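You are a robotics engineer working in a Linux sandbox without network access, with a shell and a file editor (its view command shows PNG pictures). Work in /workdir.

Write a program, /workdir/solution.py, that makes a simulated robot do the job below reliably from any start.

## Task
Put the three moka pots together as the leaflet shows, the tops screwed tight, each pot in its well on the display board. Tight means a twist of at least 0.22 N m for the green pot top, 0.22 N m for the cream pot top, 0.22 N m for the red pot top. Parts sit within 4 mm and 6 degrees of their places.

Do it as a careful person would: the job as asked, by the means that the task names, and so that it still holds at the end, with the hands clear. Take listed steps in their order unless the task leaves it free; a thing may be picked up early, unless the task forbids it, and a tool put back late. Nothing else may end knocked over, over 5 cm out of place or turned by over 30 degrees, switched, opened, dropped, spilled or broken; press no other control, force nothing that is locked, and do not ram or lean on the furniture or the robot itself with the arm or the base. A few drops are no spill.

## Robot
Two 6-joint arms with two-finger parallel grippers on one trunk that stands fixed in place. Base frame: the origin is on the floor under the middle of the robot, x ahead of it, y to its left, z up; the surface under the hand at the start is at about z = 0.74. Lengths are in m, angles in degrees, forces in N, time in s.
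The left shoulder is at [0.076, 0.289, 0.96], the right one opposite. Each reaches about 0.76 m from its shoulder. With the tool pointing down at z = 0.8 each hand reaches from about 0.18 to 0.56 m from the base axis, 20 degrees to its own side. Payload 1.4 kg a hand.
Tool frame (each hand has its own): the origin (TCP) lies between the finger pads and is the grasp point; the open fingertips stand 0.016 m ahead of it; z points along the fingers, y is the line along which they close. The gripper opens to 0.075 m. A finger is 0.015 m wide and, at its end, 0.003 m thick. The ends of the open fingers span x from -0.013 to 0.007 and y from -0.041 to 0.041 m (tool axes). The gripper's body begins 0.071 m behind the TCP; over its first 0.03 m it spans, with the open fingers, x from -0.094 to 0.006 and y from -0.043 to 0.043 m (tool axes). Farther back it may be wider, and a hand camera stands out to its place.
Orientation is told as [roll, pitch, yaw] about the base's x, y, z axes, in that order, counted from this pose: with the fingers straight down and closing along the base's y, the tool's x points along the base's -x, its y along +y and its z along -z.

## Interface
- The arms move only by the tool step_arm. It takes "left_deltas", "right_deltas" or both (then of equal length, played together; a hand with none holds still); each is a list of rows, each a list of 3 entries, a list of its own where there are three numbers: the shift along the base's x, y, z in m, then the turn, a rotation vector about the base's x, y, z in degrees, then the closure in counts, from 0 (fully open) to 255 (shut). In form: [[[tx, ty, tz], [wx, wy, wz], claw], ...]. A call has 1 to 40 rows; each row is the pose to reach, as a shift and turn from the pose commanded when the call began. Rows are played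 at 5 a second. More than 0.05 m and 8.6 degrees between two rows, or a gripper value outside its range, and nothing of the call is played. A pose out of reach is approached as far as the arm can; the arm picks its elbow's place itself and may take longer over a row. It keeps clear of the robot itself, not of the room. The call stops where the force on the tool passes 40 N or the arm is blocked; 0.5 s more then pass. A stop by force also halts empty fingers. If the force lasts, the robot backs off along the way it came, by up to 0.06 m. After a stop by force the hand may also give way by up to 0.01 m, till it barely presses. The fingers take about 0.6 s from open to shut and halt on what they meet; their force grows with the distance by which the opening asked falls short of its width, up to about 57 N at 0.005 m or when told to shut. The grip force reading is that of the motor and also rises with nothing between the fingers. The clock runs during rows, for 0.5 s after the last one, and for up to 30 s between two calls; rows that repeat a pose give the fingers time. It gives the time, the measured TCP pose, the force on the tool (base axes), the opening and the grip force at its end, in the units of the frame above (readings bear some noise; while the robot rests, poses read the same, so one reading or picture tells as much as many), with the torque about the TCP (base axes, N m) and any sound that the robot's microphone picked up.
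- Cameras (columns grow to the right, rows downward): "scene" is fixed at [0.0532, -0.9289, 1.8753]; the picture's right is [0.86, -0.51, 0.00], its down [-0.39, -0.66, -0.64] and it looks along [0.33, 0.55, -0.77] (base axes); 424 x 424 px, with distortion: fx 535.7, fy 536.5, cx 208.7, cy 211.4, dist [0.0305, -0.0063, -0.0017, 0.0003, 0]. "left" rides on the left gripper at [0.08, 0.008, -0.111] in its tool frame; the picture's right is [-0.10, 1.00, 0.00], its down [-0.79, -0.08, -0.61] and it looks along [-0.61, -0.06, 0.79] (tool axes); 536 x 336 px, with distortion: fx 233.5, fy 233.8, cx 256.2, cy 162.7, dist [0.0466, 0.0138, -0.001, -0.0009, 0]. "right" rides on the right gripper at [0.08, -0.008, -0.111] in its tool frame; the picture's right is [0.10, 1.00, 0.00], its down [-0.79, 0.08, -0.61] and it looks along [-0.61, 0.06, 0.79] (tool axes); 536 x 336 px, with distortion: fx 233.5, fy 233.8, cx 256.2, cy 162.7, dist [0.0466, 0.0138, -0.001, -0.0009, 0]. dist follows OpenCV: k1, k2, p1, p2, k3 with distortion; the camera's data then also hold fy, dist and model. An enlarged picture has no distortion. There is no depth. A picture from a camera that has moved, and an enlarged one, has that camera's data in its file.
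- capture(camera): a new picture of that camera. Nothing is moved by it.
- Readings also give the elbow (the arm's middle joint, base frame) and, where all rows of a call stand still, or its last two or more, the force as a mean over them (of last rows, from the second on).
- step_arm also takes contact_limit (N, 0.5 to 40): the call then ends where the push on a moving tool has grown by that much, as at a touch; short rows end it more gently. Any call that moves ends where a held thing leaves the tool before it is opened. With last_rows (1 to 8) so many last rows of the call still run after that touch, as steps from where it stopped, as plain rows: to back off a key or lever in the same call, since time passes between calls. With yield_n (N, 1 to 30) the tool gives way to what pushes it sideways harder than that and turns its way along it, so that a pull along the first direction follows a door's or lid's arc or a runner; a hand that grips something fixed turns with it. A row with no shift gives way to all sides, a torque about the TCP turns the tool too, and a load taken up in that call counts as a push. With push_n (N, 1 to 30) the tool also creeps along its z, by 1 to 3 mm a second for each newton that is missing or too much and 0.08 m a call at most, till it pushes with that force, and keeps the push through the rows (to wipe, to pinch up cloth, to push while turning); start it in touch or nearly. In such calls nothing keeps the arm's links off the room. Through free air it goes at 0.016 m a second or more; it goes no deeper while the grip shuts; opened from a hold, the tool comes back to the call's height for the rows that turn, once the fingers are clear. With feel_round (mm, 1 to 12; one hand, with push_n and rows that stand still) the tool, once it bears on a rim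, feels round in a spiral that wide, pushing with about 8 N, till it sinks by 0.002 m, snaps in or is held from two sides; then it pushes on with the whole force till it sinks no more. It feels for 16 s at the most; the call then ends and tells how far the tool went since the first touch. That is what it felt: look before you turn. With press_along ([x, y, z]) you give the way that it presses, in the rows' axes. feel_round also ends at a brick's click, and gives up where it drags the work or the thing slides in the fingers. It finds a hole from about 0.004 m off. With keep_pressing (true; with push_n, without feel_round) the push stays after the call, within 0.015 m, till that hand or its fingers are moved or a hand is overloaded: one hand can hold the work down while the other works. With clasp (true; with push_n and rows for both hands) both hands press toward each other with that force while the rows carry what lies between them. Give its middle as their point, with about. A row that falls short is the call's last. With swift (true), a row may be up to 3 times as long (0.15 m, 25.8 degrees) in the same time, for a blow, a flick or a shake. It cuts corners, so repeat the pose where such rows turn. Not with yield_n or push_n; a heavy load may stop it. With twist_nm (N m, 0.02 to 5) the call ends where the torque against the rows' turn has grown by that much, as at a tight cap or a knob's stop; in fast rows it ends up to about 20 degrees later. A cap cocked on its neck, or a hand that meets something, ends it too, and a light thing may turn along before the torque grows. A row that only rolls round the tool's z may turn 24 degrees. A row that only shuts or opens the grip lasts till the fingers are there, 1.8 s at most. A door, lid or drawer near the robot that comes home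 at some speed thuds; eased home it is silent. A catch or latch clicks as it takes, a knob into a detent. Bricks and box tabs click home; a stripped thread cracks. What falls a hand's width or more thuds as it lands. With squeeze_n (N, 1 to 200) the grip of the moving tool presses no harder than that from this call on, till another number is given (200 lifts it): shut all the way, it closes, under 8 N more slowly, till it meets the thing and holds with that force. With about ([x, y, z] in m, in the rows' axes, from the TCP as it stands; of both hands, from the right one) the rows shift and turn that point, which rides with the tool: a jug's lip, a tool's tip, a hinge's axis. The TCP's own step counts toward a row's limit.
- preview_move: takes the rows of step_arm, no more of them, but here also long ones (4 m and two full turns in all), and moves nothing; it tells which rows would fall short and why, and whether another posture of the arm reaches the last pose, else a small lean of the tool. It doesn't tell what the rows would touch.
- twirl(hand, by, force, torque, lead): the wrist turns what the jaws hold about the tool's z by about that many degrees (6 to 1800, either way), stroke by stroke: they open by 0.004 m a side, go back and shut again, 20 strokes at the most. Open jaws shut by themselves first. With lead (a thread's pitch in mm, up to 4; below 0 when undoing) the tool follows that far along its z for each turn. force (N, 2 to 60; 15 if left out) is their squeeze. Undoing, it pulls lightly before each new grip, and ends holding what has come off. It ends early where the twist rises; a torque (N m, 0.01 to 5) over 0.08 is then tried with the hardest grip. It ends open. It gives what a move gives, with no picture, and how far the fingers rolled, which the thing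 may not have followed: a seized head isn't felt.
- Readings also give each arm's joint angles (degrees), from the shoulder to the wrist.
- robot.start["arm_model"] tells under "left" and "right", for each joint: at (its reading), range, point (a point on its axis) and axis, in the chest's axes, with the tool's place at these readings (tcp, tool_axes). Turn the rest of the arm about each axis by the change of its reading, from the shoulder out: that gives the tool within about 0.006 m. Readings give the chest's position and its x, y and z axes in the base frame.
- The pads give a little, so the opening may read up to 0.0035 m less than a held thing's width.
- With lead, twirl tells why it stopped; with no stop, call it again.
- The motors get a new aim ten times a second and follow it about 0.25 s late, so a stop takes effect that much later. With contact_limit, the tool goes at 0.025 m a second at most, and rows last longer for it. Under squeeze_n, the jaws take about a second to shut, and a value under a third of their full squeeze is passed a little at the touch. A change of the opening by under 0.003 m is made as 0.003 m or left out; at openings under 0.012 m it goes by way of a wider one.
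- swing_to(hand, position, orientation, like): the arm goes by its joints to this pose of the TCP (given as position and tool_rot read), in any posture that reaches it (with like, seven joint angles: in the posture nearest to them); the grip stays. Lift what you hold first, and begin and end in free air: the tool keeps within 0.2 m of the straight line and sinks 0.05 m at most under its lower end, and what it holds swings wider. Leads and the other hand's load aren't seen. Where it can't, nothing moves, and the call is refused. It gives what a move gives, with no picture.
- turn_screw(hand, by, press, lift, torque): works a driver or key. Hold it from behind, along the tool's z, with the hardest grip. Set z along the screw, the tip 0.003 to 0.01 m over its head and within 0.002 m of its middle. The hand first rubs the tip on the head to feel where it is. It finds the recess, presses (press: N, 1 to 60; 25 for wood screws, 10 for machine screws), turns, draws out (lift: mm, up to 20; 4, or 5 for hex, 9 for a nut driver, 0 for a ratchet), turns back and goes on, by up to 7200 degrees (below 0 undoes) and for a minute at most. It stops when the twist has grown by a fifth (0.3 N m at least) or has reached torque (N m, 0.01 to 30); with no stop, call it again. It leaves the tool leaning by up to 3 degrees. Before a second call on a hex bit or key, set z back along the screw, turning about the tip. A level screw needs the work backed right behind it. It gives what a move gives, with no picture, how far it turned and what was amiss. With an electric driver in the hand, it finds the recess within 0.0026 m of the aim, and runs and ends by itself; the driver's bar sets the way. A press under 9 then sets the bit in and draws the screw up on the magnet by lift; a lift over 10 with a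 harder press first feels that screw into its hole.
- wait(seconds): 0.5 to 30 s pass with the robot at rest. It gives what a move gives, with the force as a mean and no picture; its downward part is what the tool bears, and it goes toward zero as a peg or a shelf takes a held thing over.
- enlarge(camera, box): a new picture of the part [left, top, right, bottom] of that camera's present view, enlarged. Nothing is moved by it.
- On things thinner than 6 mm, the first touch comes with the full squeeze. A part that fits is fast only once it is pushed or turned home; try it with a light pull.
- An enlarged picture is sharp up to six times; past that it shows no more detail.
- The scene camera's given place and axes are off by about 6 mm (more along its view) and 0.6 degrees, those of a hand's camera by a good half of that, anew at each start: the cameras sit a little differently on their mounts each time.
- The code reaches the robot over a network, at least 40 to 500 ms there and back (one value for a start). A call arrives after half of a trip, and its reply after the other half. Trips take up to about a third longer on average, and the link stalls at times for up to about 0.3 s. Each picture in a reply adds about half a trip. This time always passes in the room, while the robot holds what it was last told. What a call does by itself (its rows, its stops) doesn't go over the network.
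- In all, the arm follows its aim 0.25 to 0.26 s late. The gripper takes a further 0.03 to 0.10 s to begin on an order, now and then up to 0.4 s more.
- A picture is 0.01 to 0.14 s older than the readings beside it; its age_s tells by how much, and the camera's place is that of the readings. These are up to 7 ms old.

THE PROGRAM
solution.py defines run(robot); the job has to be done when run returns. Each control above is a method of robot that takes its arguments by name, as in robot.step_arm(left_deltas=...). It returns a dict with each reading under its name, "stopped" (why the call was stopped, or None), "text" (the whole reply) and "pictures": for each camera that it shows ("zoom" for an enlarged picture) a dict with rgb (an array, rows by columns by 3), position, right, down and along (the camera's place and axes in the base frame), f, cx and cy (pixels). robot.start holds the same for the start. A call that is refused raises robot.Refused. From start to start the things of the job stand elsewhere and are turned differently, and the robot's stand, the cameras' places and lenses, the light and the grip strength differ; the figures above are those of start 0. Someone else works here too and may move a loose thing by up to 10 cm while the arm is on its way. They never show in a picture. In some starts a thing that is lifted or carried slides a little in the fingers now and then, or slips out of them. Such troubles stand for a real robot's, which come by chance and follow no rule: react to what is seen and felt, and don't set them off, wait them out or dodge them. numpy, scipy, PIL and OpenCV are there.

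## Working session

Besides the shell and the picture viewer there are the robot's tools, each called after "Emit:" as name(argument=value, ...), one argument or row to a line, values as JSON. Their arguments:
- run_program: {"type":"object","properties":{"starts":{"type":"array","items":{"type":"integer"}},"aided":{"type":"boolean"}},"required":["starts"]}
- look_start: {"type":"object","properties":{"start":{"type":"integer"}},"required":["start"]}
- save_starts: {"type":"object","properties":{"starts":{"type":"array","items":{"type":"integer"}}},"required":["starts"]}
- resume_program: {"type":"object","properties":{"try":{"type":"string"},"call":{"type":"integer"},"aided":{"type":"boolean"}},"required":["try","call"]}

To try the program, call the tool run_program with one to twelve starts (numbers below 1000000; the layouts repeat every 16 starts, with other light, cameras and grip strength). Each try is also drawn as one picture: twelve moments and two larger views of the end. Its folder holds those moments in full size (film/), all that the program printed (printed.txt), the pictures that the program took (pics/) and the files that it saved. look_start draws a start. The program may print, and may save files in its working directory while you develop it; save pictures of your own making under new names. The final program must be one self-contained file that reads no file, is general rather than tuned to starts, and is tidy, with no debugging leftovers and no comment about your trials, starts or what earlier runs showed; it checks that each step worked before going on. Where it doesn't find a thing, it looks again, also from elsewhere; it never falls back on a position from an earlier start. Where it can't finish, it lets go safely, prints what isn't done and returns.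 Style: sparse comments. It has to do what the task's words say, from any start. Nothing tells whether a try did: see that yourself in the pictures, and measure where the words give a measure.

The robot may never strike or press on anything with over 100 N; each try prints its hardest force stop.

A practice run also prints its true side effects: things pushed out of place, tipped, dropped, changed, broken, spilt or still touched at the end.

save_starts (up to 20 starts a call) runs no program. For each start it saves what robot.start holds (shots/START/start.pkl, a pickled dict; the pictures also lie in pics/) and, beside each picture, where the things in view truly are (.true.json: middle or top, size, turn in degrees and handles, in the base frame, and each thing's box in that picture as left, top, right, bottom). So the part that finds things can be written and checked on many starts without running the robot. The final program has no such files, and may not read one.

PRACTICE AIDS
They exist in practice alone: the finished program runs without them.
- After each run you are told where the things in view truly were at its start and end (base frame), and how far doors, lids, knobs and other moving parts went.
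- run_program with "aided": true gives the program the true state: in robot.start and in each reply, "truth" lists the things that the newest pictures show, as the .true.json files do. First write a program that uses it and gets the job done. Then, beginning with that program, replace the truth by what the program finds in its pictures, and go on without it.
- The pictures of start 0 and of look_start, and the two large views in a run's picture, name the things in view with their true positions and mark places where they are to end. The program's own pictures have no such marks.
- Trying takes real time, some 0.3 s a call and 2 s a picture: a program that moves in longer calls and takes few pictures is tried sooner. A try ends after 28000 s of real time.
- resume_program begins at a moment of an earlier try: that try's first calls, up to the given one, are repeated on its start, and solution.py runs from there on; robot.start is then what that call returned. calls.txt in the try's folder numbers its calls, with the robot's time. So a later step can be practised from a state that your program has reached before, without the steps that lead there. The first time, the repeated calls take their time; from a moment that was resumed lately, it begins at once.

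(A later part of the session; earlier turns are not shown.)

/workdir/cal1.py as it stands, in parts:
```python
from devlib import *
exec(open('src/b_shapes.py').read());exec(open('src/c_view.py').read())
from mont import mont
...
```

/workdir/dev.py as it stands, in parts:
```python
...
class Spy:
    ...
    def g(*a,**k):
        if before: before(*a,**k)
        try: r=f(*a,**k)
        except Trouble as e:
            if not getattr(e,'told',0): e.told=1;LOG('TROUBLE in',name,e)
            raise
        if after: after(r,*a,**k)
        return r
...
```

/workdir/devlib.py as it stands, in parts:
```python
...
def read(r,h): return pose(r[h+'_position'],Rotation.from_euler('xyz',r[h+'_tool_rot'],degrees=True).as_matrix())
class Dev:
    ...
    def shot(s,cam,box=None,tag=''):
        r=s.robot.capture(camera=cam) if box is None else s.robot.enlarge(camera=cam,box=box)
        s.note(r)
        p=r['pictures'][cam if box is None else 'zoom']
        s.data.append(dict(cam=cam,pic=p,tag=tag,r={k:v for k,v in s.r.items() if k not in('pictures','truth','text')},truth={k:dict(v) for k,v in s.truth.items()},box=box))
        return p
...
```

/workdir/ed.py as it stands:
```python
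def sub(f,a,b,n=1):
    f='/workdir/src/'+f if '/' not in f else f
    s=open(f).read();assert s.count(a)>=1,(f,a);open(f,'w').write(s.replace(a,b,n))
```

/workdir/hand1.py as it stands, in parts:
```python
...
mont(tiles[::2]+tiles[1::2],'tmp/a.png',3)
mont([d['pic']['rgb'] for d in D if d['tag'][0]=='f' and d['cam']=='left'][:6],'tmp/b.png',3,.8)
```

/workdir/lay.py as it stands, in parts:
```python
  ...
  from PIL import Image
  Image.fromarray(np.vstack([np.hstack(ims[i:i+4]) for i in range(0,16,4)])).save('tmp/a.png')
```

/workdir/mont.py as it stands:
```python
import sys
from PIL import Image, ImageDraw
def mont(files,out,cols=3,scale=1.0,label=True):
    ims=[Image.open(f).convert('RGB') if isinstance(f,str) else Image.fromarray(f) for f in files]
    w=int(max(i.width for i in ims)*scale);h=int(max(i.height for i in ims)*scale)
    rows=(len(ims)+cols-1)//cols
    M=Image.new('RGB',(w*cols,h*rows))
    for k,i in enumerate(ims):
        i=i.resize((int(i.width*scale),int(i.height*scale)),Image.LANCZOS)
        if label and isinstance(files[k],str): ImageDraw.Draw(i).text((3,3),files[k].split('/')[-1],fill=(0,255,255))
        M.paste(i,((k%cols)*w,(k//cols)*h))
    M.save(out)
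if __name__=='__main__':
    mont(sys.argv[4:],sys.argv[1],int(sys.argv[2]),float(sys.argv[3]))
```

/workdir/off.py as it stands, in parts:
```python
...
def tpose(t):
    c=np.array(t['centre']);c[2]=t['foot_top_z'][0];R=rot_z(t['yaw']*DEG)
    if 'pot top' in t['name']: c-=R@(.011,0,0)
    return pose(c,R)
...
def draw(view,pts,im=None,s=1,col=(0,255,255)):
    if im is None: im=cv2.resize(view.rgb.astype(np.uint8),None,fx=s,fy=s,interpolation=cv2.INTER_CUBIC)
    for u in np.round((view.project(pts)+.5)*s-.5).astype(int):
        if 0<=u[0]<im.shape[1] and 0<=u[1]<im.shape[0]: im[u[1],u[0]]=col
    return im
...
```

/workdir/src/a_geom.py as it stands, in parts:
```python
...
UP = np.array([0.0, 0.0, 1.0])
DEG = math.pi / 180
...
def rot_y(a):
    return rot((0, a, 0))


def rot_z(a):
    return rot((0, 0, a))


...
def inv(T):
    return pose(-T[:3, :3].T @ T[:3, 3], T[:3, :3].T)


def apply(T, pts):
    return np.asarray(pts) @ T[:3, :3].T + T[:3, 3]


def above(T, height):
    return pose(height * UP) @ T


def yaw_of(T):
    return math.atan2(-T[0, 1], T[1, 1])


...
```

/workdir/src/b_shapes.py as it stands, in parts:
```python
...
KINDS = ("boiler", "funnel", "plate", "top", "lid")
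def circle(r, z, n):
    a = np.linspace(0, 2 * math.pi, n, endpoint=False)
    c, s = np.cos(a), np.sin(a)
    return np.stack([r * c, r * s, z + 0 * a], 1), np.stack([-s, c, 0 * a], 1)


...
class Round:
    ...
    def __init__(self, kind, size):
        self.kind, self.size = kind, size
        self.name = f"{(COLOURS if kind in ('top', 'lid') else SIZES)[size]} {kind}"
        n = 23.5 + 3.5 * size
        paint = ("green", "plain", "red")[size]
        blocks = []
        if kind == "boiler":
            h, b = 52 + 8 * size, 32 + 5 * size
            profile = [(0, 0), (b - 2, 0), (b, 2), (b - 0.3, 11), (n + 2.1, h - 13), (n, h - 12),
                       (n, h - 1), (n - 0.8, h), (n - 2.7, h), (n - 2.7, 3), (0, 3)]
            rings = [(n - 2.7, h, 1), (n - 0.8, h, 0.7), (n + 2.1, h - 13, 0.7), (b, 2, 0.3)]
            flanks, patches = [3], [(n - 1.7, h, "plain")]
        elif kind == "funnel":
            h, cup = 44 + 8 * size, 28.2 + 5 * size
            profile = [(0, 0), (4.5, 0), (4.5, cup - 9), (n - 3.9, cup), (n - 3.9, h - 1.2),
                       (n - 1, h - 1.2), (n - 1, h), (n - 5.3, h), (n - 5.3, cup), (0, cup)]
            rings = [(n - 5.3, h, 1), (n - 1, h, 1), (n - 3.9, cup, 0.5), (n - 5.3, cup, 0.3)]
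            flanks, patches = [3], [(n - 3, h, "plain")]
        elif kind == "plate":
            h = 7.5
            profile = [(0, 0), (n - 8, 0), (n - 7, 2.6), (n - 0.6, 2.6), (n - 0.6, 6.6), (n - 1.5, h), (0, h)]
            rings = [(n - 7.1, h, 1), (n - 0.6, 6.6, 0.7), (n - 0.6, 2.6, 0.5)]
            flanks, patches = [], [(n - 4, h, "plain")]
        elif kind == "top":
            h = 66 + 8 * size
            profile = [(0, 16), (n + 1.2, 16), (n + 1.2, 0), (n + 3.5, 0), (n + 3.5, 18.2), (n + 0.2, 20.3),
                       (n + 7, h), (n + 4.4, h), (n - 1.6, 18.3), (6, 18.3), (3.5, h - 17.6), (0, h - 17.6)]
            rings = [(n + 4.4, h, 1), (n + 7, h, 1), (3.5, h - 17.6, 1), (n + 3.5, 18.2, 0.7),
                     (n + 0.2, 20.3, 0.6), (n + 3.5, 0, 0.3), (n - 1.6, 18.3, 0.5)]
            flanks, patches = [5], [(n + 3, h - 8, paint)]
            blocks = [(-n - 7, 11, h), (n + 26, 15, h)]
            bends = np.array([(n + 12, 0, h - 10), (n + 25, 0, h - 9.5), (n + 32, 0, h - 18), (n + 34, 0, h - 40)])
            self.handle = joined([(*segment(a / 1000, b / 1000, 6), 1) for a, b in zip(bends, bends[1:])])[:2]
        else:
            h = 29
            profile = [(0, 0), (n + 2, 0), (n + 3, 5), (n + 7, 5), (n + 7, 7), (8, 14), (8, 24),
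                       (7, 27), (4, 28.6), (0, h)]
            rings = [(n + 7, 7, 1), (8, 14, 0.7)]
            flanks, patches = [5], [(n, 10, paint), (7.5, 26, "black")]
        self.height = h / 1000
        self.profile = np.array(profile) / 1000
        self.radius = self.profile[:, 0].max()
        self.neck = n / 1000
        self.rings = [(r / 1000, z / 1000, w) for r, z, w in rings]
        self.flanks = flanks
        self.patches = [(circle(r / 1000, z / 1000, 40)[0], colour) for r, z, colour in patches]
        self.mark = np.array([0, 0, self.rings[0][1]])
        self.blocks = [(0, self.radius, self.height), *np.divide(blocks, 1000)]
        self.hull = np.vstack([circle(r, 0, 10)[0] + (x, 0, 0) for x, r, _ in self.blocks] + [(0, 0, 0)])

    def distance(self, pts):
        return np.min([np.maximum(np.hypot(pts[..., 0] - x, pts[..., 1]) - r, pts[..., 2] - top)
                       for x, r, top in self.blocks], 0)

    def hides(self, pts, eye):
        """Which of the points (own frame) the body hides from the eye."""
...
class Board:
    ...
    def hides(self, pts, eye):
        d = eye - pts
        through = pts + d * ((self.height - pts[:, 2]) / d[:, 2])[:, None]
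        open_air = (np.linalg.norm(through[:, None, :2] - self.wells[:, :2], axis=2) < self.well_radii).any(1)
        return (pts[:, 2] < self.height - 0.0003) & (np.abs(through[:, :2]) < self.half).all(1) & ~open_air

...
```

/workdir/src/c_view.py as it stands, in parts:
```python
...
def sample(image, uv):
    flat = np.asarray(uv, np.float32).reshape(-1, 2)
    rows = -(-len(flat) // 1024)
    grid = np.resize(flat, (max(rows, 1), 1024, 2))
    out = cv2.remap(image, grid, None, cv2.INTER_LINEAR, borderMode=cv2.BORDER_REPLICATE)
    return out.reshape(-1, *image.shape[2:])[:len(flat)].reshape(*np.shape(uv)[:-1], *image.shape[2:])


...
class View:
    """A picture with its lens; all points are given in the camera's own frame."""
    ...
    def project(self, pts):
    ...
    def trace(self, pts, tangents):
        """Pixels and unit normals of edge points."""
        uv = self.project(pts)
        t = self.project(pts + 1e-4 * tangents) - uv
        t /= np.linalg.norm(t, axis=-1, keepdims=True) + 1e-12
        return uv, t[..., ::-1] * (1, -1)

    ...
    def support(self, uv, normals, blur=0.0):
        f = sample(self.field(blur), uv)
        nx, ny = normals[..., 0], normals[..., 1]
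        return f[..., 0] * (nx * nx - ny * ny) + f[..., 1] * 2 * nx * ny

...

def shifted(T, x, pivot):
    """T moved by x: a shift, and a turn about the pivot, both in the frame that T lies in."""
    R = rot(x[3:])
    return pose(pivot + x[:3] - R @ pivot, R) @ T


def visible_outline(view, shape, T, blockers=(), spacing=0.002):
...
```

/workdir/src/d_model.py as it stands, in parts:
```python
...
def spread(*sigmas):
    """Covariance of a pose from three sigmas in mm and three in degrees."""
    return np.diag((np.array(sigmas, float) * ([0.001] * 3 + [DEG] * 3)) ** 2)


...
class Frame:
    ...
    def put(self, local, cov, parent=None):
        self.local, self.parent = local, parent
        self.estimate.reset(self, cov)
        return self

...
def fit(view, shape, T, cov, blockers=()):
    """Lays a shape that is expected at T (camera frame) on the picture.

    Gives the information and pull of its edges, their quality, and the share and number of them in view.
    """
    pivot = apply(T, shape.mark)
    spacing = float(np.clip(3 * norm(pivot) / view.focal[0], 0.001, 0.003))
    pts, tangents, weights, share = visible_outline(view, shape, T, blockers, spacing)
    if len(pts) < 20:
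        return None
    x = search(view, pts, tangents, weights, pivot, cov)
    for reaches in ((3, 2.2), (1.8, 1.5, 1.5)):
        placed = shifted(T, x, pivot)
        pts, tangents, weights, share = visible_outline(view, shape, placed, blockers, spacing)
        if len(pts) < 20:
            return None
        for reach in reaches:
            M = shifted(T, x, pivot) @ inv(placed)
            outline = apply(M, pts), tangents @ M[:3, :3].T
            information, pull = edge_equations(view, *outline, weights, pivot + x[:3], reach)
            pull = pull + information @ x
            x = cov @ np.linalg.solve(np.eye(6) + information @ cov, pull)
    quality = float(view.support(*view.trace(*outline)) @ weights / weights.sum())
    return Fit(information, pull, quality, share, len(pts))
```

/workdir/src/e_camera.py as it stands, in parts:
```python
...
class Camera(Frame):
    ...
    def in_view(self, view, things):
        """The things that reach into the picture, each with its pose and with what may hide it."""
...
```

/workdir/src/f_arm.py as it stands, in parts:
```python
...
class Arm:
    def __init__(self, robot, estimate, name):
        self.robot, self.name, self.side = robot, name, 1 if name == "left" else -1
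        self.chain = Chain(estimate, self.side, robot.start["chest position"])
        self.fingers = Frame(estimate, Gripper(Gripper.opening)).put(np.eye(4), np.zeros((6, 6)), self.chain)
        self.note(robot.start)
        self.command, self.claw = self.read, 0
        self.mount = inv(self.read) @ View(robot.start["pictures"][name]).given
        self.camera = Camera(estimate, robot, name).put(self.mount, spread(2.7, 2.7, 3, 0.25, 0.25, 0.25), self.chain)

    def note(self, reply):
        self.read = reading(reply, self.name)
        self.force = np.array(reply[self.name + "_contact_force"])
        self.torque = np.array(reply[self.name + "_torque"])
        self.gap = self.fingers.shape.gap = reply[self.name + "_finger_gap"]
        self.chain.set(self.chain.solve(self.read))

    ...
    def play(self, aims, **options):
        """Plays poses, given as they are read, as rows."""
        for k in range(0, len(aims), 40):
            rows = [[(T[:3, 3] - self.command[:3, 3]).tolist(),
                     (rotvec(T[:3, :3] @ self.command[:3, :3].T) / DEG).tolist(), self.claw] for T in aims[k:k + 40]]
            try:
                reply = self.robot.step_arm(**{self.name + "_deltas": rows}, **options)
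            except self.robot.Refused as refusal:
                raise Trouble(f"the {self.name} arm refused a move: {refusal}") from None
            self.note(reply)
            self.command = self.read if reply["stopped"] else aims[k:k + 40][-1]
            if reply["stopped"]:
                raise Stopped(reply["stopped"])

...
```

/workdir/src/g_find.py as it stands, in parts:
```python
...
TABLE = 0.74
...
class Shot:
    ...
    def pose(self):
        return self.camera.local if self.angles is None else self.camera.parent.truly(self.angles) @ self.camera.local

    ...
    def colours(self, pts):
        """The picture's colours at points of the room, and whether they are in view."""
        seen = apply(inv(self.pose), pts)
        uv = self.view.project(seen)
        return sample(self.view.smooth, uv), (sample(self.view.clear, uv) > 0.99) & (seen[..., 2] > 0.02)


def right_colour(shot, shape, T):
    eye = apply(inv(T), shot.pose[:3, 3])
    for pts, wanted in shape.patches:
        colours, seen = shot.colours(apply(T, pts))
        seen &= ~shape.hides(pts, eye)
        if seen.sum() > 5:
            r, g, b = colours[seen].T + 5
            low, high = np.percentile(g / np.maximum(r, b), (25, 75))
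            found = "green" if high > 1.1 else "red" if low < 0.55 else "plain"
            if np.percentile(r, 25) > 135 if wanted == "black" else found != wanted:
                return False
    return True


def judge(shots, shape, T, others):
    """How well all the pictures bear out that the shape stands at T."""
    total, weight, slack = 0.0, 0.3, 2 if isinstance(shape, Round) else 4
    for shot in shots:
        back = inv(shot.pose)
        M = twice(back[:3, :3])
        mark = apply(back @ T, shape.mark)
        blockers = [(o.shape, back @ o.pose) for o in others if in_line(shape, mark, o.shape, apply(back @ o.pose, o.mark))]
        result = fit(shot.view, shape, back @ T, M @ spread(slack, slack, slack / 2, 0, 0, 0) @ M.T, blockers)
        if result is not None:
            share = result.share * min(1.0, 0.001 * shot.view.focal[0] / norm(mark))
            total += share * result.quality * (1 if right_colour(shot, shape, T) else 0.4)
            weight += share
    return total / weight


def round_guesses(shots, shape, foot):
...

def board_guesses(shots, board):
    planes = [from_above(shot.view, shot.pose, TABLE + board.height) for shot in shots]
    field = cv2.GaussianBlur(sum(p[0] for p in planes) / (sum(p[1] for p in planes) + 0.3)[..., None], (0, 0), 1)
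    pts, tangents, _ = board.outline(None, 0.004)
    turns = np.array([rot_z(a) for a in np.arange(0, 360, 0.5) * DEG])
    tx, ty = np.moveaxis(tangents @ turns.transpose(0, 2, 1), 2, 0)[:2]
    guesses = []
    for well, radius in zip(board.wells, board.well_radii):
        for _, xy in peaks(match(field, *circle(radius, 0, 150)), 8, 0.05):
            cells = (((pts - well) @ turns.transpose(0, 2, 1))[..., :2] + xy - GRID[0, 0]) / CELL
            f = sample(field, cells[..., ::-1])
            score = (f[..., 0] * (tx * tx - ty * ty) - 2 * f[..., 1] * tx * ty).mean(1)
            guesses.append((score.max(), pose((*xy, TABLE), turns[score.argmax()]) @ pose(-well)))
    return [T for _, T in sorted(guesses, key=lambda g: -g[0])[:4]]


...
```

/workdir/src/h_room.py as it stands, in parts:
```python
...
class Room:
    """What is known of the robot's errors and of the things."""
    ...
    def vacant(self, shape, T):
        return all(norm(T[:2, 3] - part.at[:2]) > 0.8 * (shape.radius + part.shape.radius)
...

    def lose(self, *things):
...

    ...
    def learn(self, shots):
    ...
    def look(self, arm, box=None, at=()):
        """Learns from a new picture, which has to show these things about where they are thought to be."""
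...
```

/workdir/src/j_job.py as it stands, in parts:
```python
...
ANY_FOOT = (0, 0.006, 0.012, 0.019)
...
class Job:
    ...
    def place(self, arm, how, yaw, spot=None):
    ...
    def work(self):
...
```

```bash
cd /workdir && cat > rep.py <<'E'
# replay of a recorded try: replay(folder, upto picture, hook)
from off import *
import os
from PIL import Image
class End(BaseException): pass
class Replay:
    class Refused(Exception): pass
    def __init__(s,d,upto):
        s.start,s.rec=pickle.load(open(f'/workdir/runs/{d}/rec.pkl','rb'));s.i=0;s.upto=upto;s.last=None;s.p=0
        s.files=sorted([f for f in glob.glob(f'/workdir/runs/{d}/pics/*.png') if not os.path.basename(f).startswith('000_')],key=lambda f:int(os.path.basename(f).split('_')[0]))
    def step_arm(s,**k):
        if s.i<len(s.rec) and s.rec[s.i][0]=='step_arm': s.last=s.rec[s.i][2];s.i+=1
        return s.last
    def capture(s,**k):
        while s.i<len(s.rec) and not s.rec[s.i][2]['pictures']: s.i+=1
        if s.i>=len(s.rec) or s.p>=s.upto: raise End
        r=s.rec[s.i][2];s.i+=1;s.p+=1;s.truth=r.get('truth')
        return {**r,'pictures':{c:{**p,'rgb':np.array(Image.open(s.files[p['rgb']-1]).convert('RGB'))} for c,p in r['pictures'].items()}}
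    enlarge=capture
def overlay(room,shot,s=1):
    im=None;back=inv(shot.pose)
    for t,T,bl in shot.camera.in_view(shot.view,room.known) if shot.angles is None or shot.angles is shot.camera.parent.angles else [(t,back@t.pose,()) for t in room.known]:
        im=draw(shot.view,visible_outline(shot.view,t.shape,T,bl)[0],im,s)
    return im if im is not None else shot.view.rgb.astype(np.uint8)
def replay(d,upto,show=(),verbose=()):
    R=Replay(d,upto);job=Job(R);ims=[];learn=Room.learn
    def L(room,shots,*a,**k):
        r=learn(room,shots,*a,**k)
        if R.p in show and len(shots)==1:
            ims.append(overlay(room,shots[0]));print(R.p,{t.shape.name:'%.2f %.2f %d'%s for t,s in r.items()})
        job.shots=shots
        return r
    Room.learn=L
    try: job.work()
    except End: pass
    except Trouble as e: print(e)
    Room.learn=learn
    if ims:
        if os.path.exists('tmp/a.png'): os.remove('tmp/a.png')
        mont(ims,'tmp/a.png',min(3,len(ims)),1)
    return job
if __name__=='__main__':
    ps=list(map(int,sys.argv[2:]));replay(sys.argv[1],max(ps),ps)
E
cat > pics.py <<'E'
import sys,glob,os
from mont import mont
fs=[]
for a in sys.argv[2:]:
    if 'start' in a: files=sorted([f for f in glob.glob(f'/workdir/runs/{a}/pics/*.png') if not os.path.basename(f).startswith('000_')],key=lambda f:int(os.path.basename(f).split('_')[0]))
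    else: fs.append(files[int(a)-1])
if os.path.exists('tmp/a.png'): os.remove('tmp/a.png')
mont(fs,'tmp/a.png',min(len(fs),3),float(sys.argv[1]))
E
python rep.py 019_start39 26 28; grep -n -B3 -A8 "medium funnel is not" runs/019_start32/log.txt | cut -c1-200 | head -50;  grep -n -B8 -A3 "green top is not" runs/019_start34/log.txt | cut -c1-200
```

```text
26 {'display board': '0.00 0.00 0', 'large boiler': '0.64 0.96 1', 'red lid': '0.80 0.42 1', 'small boiler': '0.60 0.56 1', 'large funnel': '0.63 1.00 1', 'medium funnel': '0.56 1.00 1'}
28 {'display board': '0.93 0.11 0', 'large boiler': '0.62 0.82 1', 'large plate': '0.78 1.00 1', 'red top': '0.68 0.62 1', 'cream top': '0.61 0.71 1', 'small funnel': '0.73 1.00 1', 'green lid': '0.00 0.00 0', 'green top': '0.55 0.82 1'}
28 {'display board': '0.93 0.10 0', 'large boiler': '0.63 0.83 1', 'large plate': '0.78 1.00 1', 'red top': '0.67 0.63 1', 'cream top': '0.61 0.71 1', 'small funnel': '0.73 1.00 1', 'green lid': '0.00 0.00 0', 'green top': '0.52 0.82 1'}
large boiler: the display board is not where it was
194-#467 p221 t1027 identify 11 missing [] [] median err [ 3.6  7.9  0.4]
195-#467 p221 t1027 PICK medium funnel left tilt 25 yaws -20 -56 cost 30 None
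196-#470 p222 t1065   see 0.88 1.00 medium funnel [ 487.2  146.9  741.6] tilt 0.6 | err [ 2.2  7.9  1.6] tilt 0 yaw -80 
197:#473 p223 t1070 TROUBLE in look the medium funnel is not where it was
198-#473 p223 t1070 RECOVER
199-#475 p223 t1073 FIND medium funnel
200-#477 p224 t1076   credible 9 doubt []
201-#479 p225 t1078   credible 6 doubt []
202-#481 p226 t1081   credible 10 doubt []
203-#481 p226 t1081 identify 3 missing [] WRONG ['medium funnel'] median err [  31.4 -327.3   30.1]
204-#481 p226 t1081 PICK medium funnel right tilt 5 yaws 23 27 cost 6 None
205:#484 p227 t1095 TROUBLE in look the medium funnel is not where it was
206-#484 p227 t1095 RECOVER
207-#486 p227 t1099 FIND medium funnel
208-#488 p228 t1100   credible 12 doubt []
209-#490 p229 t1103   credible 10 doubt []
210-#492 p230 t1106   credible 10 doubt []
211-#492 p230 t1106 identify 3 missing ['medium funnel'] [] median err 
212-#509 p245 t1116 identify 1 missing ['medium funnel'] [] median err [ 3.5  7.7  0.6]
213-#511 p246 t1145   credible 1 doubt ['cream lid 0.08']
454-#970 p434 t1711   credible 4 doubt ['large boiler 0.11']
455-#972 p435 t1714   credible 1 doubt []
456-#974 p436 t1716   credible 5 doubt []
457-#976 p437 t1719   credible 6 doubt []
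458-#978 p438 t1721   credible 9 doubt ['large boiler 0.10']
459-#978 p438 t1721 identify 11 missing [] [] median err [ 3.8 -1.7  0.3]
460-#978 p438 t1721 PICK green top right tilt 15 yaws 8 60 cost 16 None
461-#980 p439 t1752   see 0.72 1.00 green top [ 348.7 -259.5  739.6] tilt 0.4 yaw -7 | err [ 5.6 -1.8 -0.4] tilt 0 yaw -7 
462:#983 p440 t1756 TROUBLE in look the green top is not where it was
463-#983 p440 t1756 RECOVER
464-#985 p440 t1759 FIND green top
465-#987 p441 t1761   credible 8 doubt []
```

View /workdir/tmp/a.png

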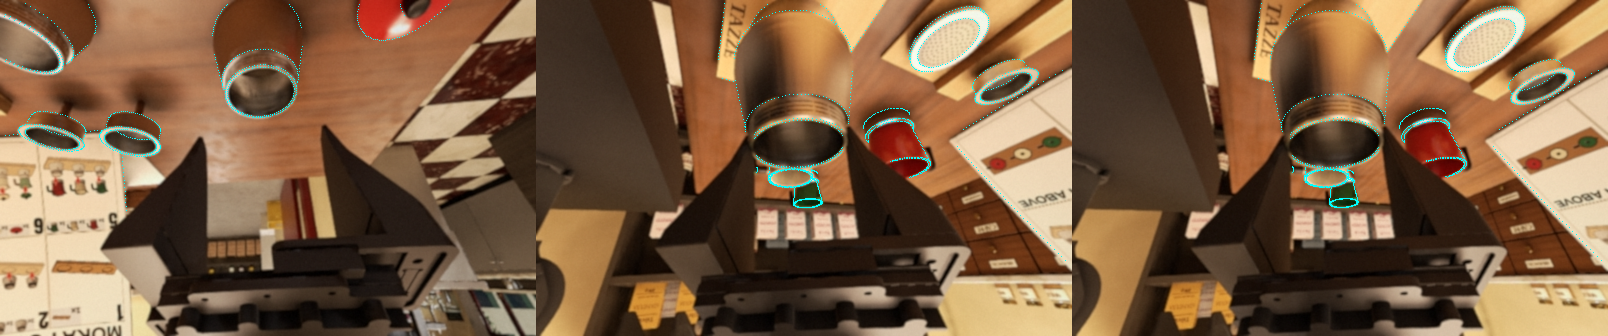

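```bash
cd /workdir && python pics.py 0.9 019_start32 222 223 224 019_start34 440 441 443; tail -n +465 runs/019_start34/log.txt | grep -E "identify|TROUBLE|PICK|see|creep|hold|seated" | cut -c1-180|head -30; grep -h "EVENT" runs/019_start3[24]/log.txt | cut -c1-250 | head
```

```text
#991 p443 t1766 identify 3 missing ['green top'] [] median err 
#1013 p463 t1775 identify 1 missing ['green top'] WRONG ['large boiler'] median err [ 2.8 -2.2  4.6]
#1034 p473 t1821 identify 11 missing ['green top'] [] median err [ 3.8 -1.9  0.4]
#1034 p473 t1821 TROUBLE in find the green top was not found
#1036 p473 t1853 PICK cream lid left tilt 0 yaws 83 -55 cost 7 None
#1039 p474 t1858   see 1.00 1.00 cream lid [ 219.8  423.5  743.2] tilt 0.8 | err [-1.2 -4.5  3.2] tilt 0 yaw 100 
#1042 p475 t1861   see 0.98 0.89 cream lid [ 219.9  423.8  742.4] tilt 0.7 | err [-1.1 -4.2  2.4] tilt 0 yaw 100 
#1043 p475 t1864   creep miss [ 1.8 -0.3  0.2] l lag [-0.  -1.   0.6] -0.3 F [-1.   0.4  2.1] Tz -0.01 gap 40.0
#1044 p475 t1865   creep miss [ 0.3 -1.   0. ] l lag [ 0.3 -2.   0.6] -0.2 F [-1.1  0.   3. ] Tz 0.00 gap 40.0
#1045 p475 t1868   hold -1.0 l lag [ 0.2 -1.9  0.3] -0.1 F [ 0.9  0.3  0.3] Tz -0.03 gap 15.0
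#1049 p476 t1874   see 0.47 0.76 cream lid [288.2 -27.3 939.6] tilt 1.4 | err [ 3.2 -3.3  0.6] tilt 0 yaw -37 in hand [  1.5  -0.1 -32.4]
#1049 p476 t1874   see 0.92 0.43 display board [278.8 -26.7 740.1] tilt 0.0 yaw -97 | err [ 3.8 -2.7  0.1] tilt 0 yaw -97 
#1052 p477 t1878   see 0.68 0.79 cream lid [285.9 -24.8 888.4] tilt 0.6 | err [ 2.9 -2.8  1.4] tilt 1 yaw -37 in hand [  1.3  -0.1 -32.1]
#1053 p477 t1880   creep miss [-1.  -0.1 -0.9] l lag [-0.2 -2.3 -0.6] -0.2 F [ 5.3 -7.2  1. ] Tz -0.05 gap 15.0
#1054 p477 t1881   creep miss [ 0.2 -0.3  1.4] l lag [ 0.  -2.6  0.7] -0.1 F [ 0.2 -1.   1. ] Tz -0.02 gap 15.0
#1057 p478 t1883   see 0.74 0.88 cream lid [284.3 -22.9 871.6] tilt 0.4 | err [ 3.3 -2.9  1.6] tilt 0 yaw -38 
#1057 p478 t1883  seated cream lid [ 0.3 -0.5  0.9] 0.4 base cream top [285.1 -22.5 801.8] tilt 0.2 yaw -99 | err [ 3.2 -2.5 -0.2] tilt 0 yaw -95
```

View /workdir/tmp/a.png

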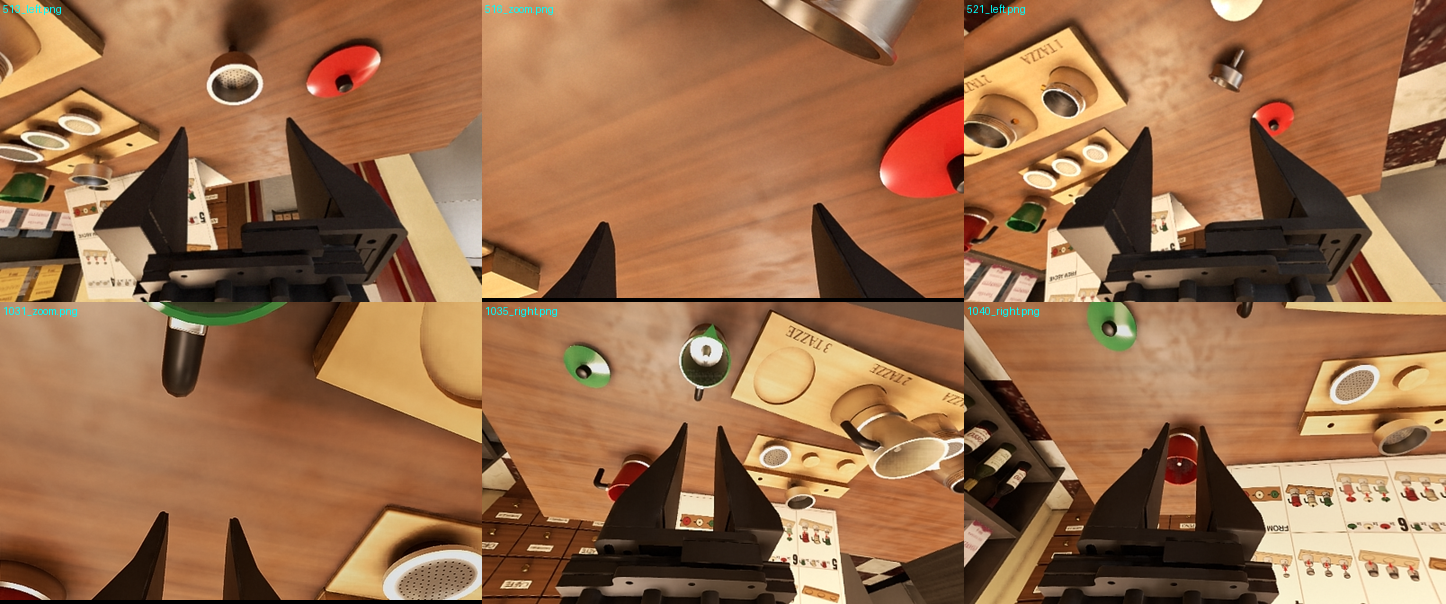

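```bash
cd /workdir && cat > t9.py <<'E'
from rep import *
job=replay('019_start34',443);room=job.room;shots=job.shots
pickle.dump([(s.view,s.pose) for s in shots],open('tmp/s34.pkl','wb'))
t=room.pots[0]['top'];print(t.at)
for f in (0,.012):
  for T in round_guesses(shots,t.shape,TABLE+f)[:4]:
    print(T[:3,3]*1e3,'%.2f'%judge(shots,t.shape,T,room.known),['%.2f %s'%(judge([s],t.shape,T,room.known),right_colour(s,t.shape,T)) for s in shots])
E
cat > t10.py <<'E'
from rep import *
job=replay('019_start32',226);room=job.room;shots=job.shots
pickle.dump([(s.view,s.pose) for s in shots],open('tmp/s32.pkl','wb'));print(len(shots))
E
(timeout 560 python t10.py 2>&1 | tail -3 & timeout 560 python t9.py 2>&1 | tail -10; wait)
```

```text
(no output)
```

```bash
cd /workdir && cat >> rep.py <<'E'
def tname(n):
    k=n.split()[-1]
    return 'display board' if k=='board' else n if k not in KINDS else n.split()[0]+' '+k
def shots_at(d,ps):
    R=Replay(d,1e9);room=Room(R);tr={};p=0;want={}
    for k,kw,r in R.rec:
        if k=='step_arm': last=r
        if r['pictures']:
            p+=1
            if p<=max(ps):
                for x in r.get('truth') or (): tr[tname(x['name'])]=x
            if p in ps: want[p]=(kw['camera'],last,{**list(r['pictures'].values())[0],'rgb':np.array(Image.open(R.files[p-1]).convert('RGB'))})
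    room.known=[t.put(tpose(tr[t.shape.name]),spread(1,1,.3,.05,.05,.5*(t is room.board))) for t in [room.board]+room.parts if t.shape.name in tr and tr[t.shape.name]['tilt']<5]
    shots=[]
    for p in ps:
        c,last,pic=want[p];a=room.arms[c=='right'];a.note(last);a.camera.picture=lambda box=None:View(pic);shots.append(room.look(a))
    room.learn(shots)
    return room,shots,tr
E
sed -i 's/^if __name__==.__main__.:$/if __name__=="__main__" and len(sys.argv)>2:/' rep.py
cat > t9.py <<'E'
from rep import *
room,shots,tr=shots_at('019_start34',[441,442,443])
t=room.pots[0]['top'];print(t.at);room.lose(t)
for f in (0,):
  for T in round_guesses(shots,t.shape,TABLE+f)[:5]+[t.pose]:
    print(T[:3,3]*1e3,'%.2f'%judge(shots,t.shape,T,room.known),['%.2f %s'%(judge([s],t.shape,T,room.known),right_colour(s,t.shape,T)) for s in shots])
c,seen=shots[0].colours(apply(t.pose,t.shape.patches[0][0]));print(np.sort((c[:,1]+5)/(c[:,[0,2]].max(1)+5))[::3])
room,shots,tr=shots_at('019_start32',[224,225,226]);print(tr['medium funnel'])
R=Replay('019_start32',1);p=0
for k,kw,r in R.rec:
    if r['pictures']:
        p+=1
        if 222<=p<=226: print(p,[x for x in r['truth'] if 'medium coffee' in x['name']])
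E
time python t9.py
```

```text
[ 0.25 -0.27  0.74]
[349.6 226.4 740. ] 0.09 ['0.00 True', '0.09 False', '0.00 True']
[ 250.  -272.8  740. ] 0.18 ['0.18 False', '0.00 True', '0.00 True']
[484. -22. 740.] 0.10 ['0.06 False', '0.04 True', '0.09 False']
[330.4 298.4 740. ] 0.08 ['0.00 True', '0.08 False', '0.00 True']
[ 378.4 -130.   740. ] 0.09 ['0.09 False', '0.05 False', '0.08 False']
[ 251.16 -273.11  740.15] 0.18 ['0.18 False', '0.00 True', '0.00 True']
[0.89 0.91 0.92 0.93 0.94 0.95 0.97 0.97 0.98 1.01 1.06 1.1  1.13 1.15]
{'name': 'medium coffee funnel', 'centre': [0.442, 0.207, 0.756], 'size': [0.052, 0.052, 0.052], 'yaw': -98.0, 'tilt': 60, 'foot_top_z': [0.714, 0.799]}
222 [{'name': 'medium coffee funnel', 'centre': [0.485, 0.139, 0.766], 'size': [0.052, 0.052, 0.052], 'yaw': -80.0, 'tilt': 0, 'foot_top_z': [0.74, 0.792]}]
223 [{'name': 'medium coffee funnel', 'centre': [0.442, 0.207, 0.756], 'size': [0.052, 0.052, 0.052], 'yaw': -98.0, 'tilt': 60, 'foot_top_z': [0.714, 0.799]}]
224 [{'name': 'medium coffee funnel', 'centre': [0.442, 0.207, 0.756], 'size': [0.052, 0.052, 0.052], 'yaw': -98.0, 'tilt': 60, 'foot_top_z': [0.714, 0.799]}]
225 [{'name': 'medium coffee funnel', 'centre': [0.442, 0.207, 0.756], 'size': [0.052, 0.052, 0.052], 'yaw': -98.0, 'tilt': 60, 'foot_top_z': [0.714, 0.799]}]
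226 [{'name': 'medium coffee funnel', 'centre': [0.442, 0.207, 0.756], 'size': [0.052, 0.052, 0.052], 'yaw': -98.0, 'tilt': 60, 'foot_top_z': [0.714, 0.799]}]
real	0m6.886s
user	0m9.116s
sys	0m0.906s
```

```bash
cd /workdir && python - <<'E'
from ed import sub
f='b_shapes.py'
sub(f,"        blocks = []\n","        blocks, sides = [], []\n")
sub(f,'''            flanks, patches = [3], [(n - 1.7, h, "plain")]''','''            flanks, sides, patches = [3], [(3, 6)], {"plain": [(n - 1.7, h)]}''')
sub(f,'''            flanks, patches = [3], [(n - 3, h, "plain")]''','''            flanks, sides, patches = [1, 2, 3], [(1, 3), (3, 5)], {"plain": [(n - 3, h)]}''')
sub(f,'''[], [(n - 4, h, "plain")]''','''[], {"plain": [(n - 4, h)]}''')
sub(f,'''[5], [(n + 3, h - 8, paint)]''','''[5], {paint: [(n + 3, h - 8), (n, h - 32), (n + 6.5, h - 8), (n + 4, h - 32)]}''')
sub(f,'''[5], [(n, 10, paint), (7.5, 26, "black")]''','''[5], {paint: [(n, 10)], "black": [(7.5, 26)]}''')
sub(f,'''        self.patches = [(circle(r / 1000, z / 1000, 40)[0], colour) for r, z, colour in patches]
''','''        self.patches = [(np.vstack([circle(r, z, 40)[0] for r, z in at]) / 1000, colour) for colour, at in patches.items()]
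        self.leans = [math.atan2(*(self.profile[j] - self.profile[i])[::-1]) for i, j in sides]
''')
sub(f,'''pts[..., 1]) - r, pts[..., 2] - top)''','''pts[..., 1]) - r, np.abs(pts[..., 2] - top / 2) - top / 2)''')
f='g_find.py'
s=open('src/'+f).read();a=s.index("            low, high = np.perc");b=s.index("                return False",a)
s=s[:a]+'''            low, middle, high = np.percentile(g / np.maximum(r, b), (12, 50, 88))
            tests = {"green": high > 1.08, "red": low < 0.55, "plain": 0.55 < middle < 1.08,
                     "black": np.percentile(r, 20) < 135}
            if not tests[wanted]:
'''+s[b:]
s=s.replace('''def board_guesses(''','''def lying_guesses(shots, shape, lean, near):
    """Likely poses of a part that lies on its side near a place."""
    rest = above(pose(R=rot_y(lean)), (shape.profile @ (math.sin(lean), -math.cos(lean))).max())
    rest[0, 3] = -apply(rest, shape.mark)[0] / 2
    tiles, steps = (np.array([(x, y, 0) for x in side for y in side])
                    for side in (0.05 * np.arange(-3, 4), 0.0025 * np.arange(-10, 11)))
    guesses = []
    for tile, yaw in itertools.product(tiles + (*near[:2], TABLE), np.arange(0, 360, 15) * DEG):
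        T, score = pose(tile, rot_z(yaw)) @ rest, np.zeros(len(steps))
        for view, back in ((shot.view, inv(shot.pose)) for shot in shots):
            shifts = view.project(apply(back, tile + steps + 0.02 * UP))
            if sample(view.clear, shifts).any():
                pts, tangents, _, share = visible_outline(view, shape, back @ T, spacing=0.005)
                if share > 0.3:
                    uv, normals = view.trace(pts, tangents)
                    score += share * view.support(uv + (shifts - shifts.mean(0))[:, None], normals, 0.9).mean(1)
        guesses.append((score.max(), pose(steps[score.argmax()]) @ T))
    return [T for _, T in sorted(guesses, key=lambda g: -g[0])[:100]]


def board_guesses(''')
s=s.replace('''    total, weight, slack = 0.0, 0.3, 2 if isinstance(shape, Round) else 4
''','''    total, weight, slack = 0.0, 0.3, 2 if isinstance(shape, Round) else 4
    cov = spread(slack, slack, slack / 2, 0, 0, 4 * (T[2, 2] < 0.9))
''').replace("M @ spread(slack, slack, slack / 2, 0, 0, 0) @ M.T","M @ cov @ M.T")
open('src/'+f,'w').write(s)
E
cat > t9.py <<'E'
from rep import *
room,shots,tr=shots_at('019_start34',[441,442,443])
t=room.pots[0]['top'];room.lose(t);print(judge(shots,t.shape,t.pose,room.known))
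room,shots,tr=shots_at('019_start32',[224,225,226]);t=room.pots[1]['funnel'];best=(0,)
for lean in t.shape.leans:
    t0=time.time();G=lying_guesses(shots,t.shape,lean,np.array([.485,.139]));print(lean/DEG,time.time()-t0)
    for T in [T for T in G if room.vacant(t.shape,T)][:10]:
        s=judge(shots,t.shape,T,room.known);print(apply(T,(0,0,.026))*1e3,'%.0f %.2f'%(yaw_of(T)/DEG,s))
        if s>best[0]: best=s,T
for f in ANY_FOOT:
    for T in [T for T in round_guesses(shots,t.shape,TABLE+f) if room.vacant(t.shape,T)][:2]: print(T[:3,3]*1e3,'%.2f'%judge(shots,t.shape,T,room.known))
room.known.append(t.put(best[1],spread(4,4,2,6,6,6)));print(room.learn(shots)[t],apply(t.pose,(0,0,.026))*1e3,t.pose[:3,2])
mont([overlay(room,s,2)[:400,250:800] for s in shots],'tmp/b.png',3,1)
E
rm -f tmp/b.png; python t9.py
```

```text
0.17936333539591676
60.7406645330659 6.65262508392334
[440.   206.5  756.63] -60 0.45
[372.5   64.   756.63] -90 0.38
[440.   249.   756.63] -0 0.35
[395.    69.   756.63] -105 0.41
[417.5  196.5  756.63] 45 0.24
[500.   276.5  756.63] -30 0.25
[430.   201.5  756.63] 60 0.30
[552.5  266.5  756.63] -105 0.06
[387.5   61.5  756.63] -90 0.42
[500.   264.   756.63] -30 0.23
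80.64329201247138 6.24734354019165
[560.   269.   761.62] -120 0.10
[555.   266.5  761.62] -105 0.07
[460.   231.5  761.62] -135 0.24
[447.5  209.   761.62] 180 0.24
[450.   214.   761.62] -165 0.26
[410.    11.5  761.62] 120 0.18
[465.   226.5  761.62] -150 0.24
[432.5  214.   761.62] -60 0.23
[542.5  241.5  761.62] 30 0.32
[385.    14.   761.62] -30 0.19
[ 577.6 -620.8  740. ] 0.00
[ 530.8 -110.8  740. ] 0.19
[466. -52. 746.] 0.30
[ 570.4 -602.8  746. ] 0.00
[462.4 -46.  752. ] 0.26
[ 564.4 -584.8  752. ] 0.00
[450.4 -35.2 759. ] 0.27
[355.6 -85.6 759. ] 0.25
Sight(quality=0.5541564580435429, share=np.float64(0.9702233250620348), credible=np.True_) [441.65 207.09 756.06] [ 0.46 -0.74  0.49]
```

View /workdir/tmp/b.png

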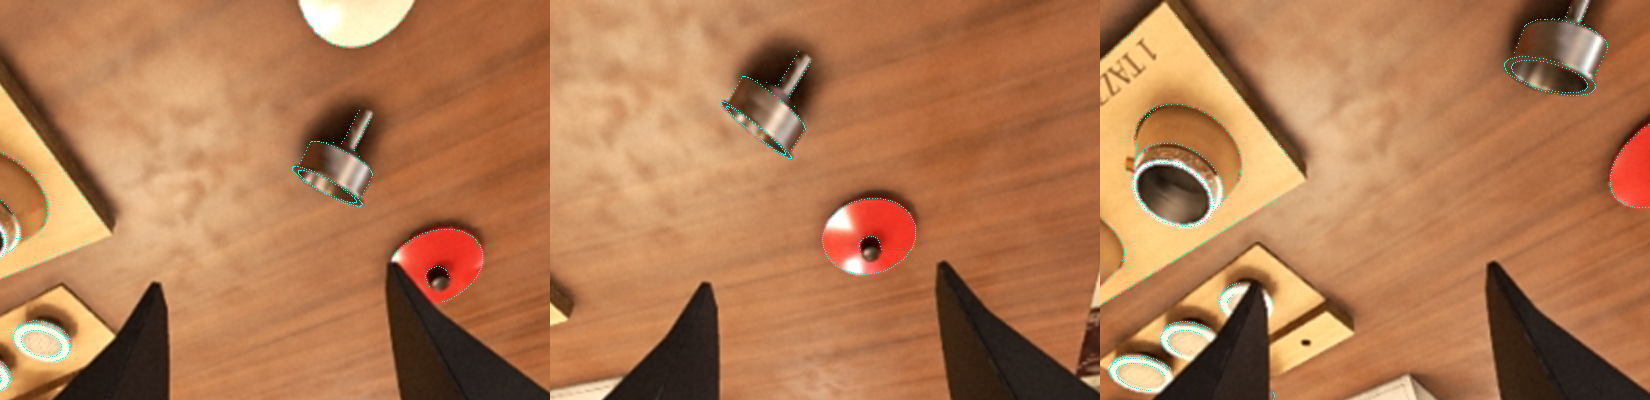

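```bash
cd /workdir && python - <<'E'
from ed import sub
sub('c_view.py','''def shifted(''','''def balanced(normals, weights):
    """Weights that sum to one and give each direction of edge about the same say."""
    bins = (np.arctan2(normals[:, 1], normals[:, 0]) % math.pi * 1.9).astype(int)
    weights = weights / (np.bincount(bins, weights)[bins] + 0.1 * weights.sum())
    return weights / weights.sum()


def shifted(''')
sub('d_model.py','''    quality = float(view.support(*view.trace(*outline)) @ weights / weights.sum())
''','''    uv, normals = view.trace(*outline)
    quality = float(view.support(uv, normals) @ balanced(normals, weights))
''')
sub('g_find.py','''                pts, tangents, _, share = vis''','''                pts, tangents, weights, share = vis''')
sub('g_find.py','''                    score += share * view.support(uv + (shifts - shifts.mean(0))[:, None], normals, 0.9).mean(1)
''','''                    support = view.support(uv + (shifts - shifts.mean(0))[:, None], normals, 0.9)
                    score += share * support @ balanced(normals, weights)
''')
E
cat >> t9.py <<'E'
room,shots,tr=shots_at('019_start34',[441,442,443]);t=room.pots[0]['top']
P=t.shape.patches[0][0];c,seen=shots[0].colours(apply(t.pose,P));seen&=~t.shape.hides(P,apply(inv(t.pose),shots[0].pose[:3,3]));print(c[seen][::6].astype(int).tolist())
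E
python t9.py | head -13;python t9.py | tail -1
```

```text
0.17955620018142715
60.7406645330659 6.98714542388916
[440.   206.5  756.63] -60 0.41
[552.5  266.5  756.63] -105 0.07
[372.5   64.   756.63] -90 0.21
[395.    69.   756.63] -105 0.28
[440.   249.   756.63] -0 0.24
[432.5  199.   756.63] 60 0.26
[395.    64.   756.63] -105 0.28
[452.5  211.5  756.63] 180 0.22
[447.5  214.   756.63] -165 0.22
[410.    11.5  756.63] 120 0.18
80.64329201247138 6.068325042724609
[[45, 45, 23], [53, 49, 27], [93, 90, 54], [96, 90, 57], [63, 61, 30], [37, 31, 16], [53, 41, 23], [107, 90, 65], [79, 63, 36], [41, 36, 18], [70, 75, 27], [107, 87, 44], [102, 77, 52], [78, 55, 33]]
```

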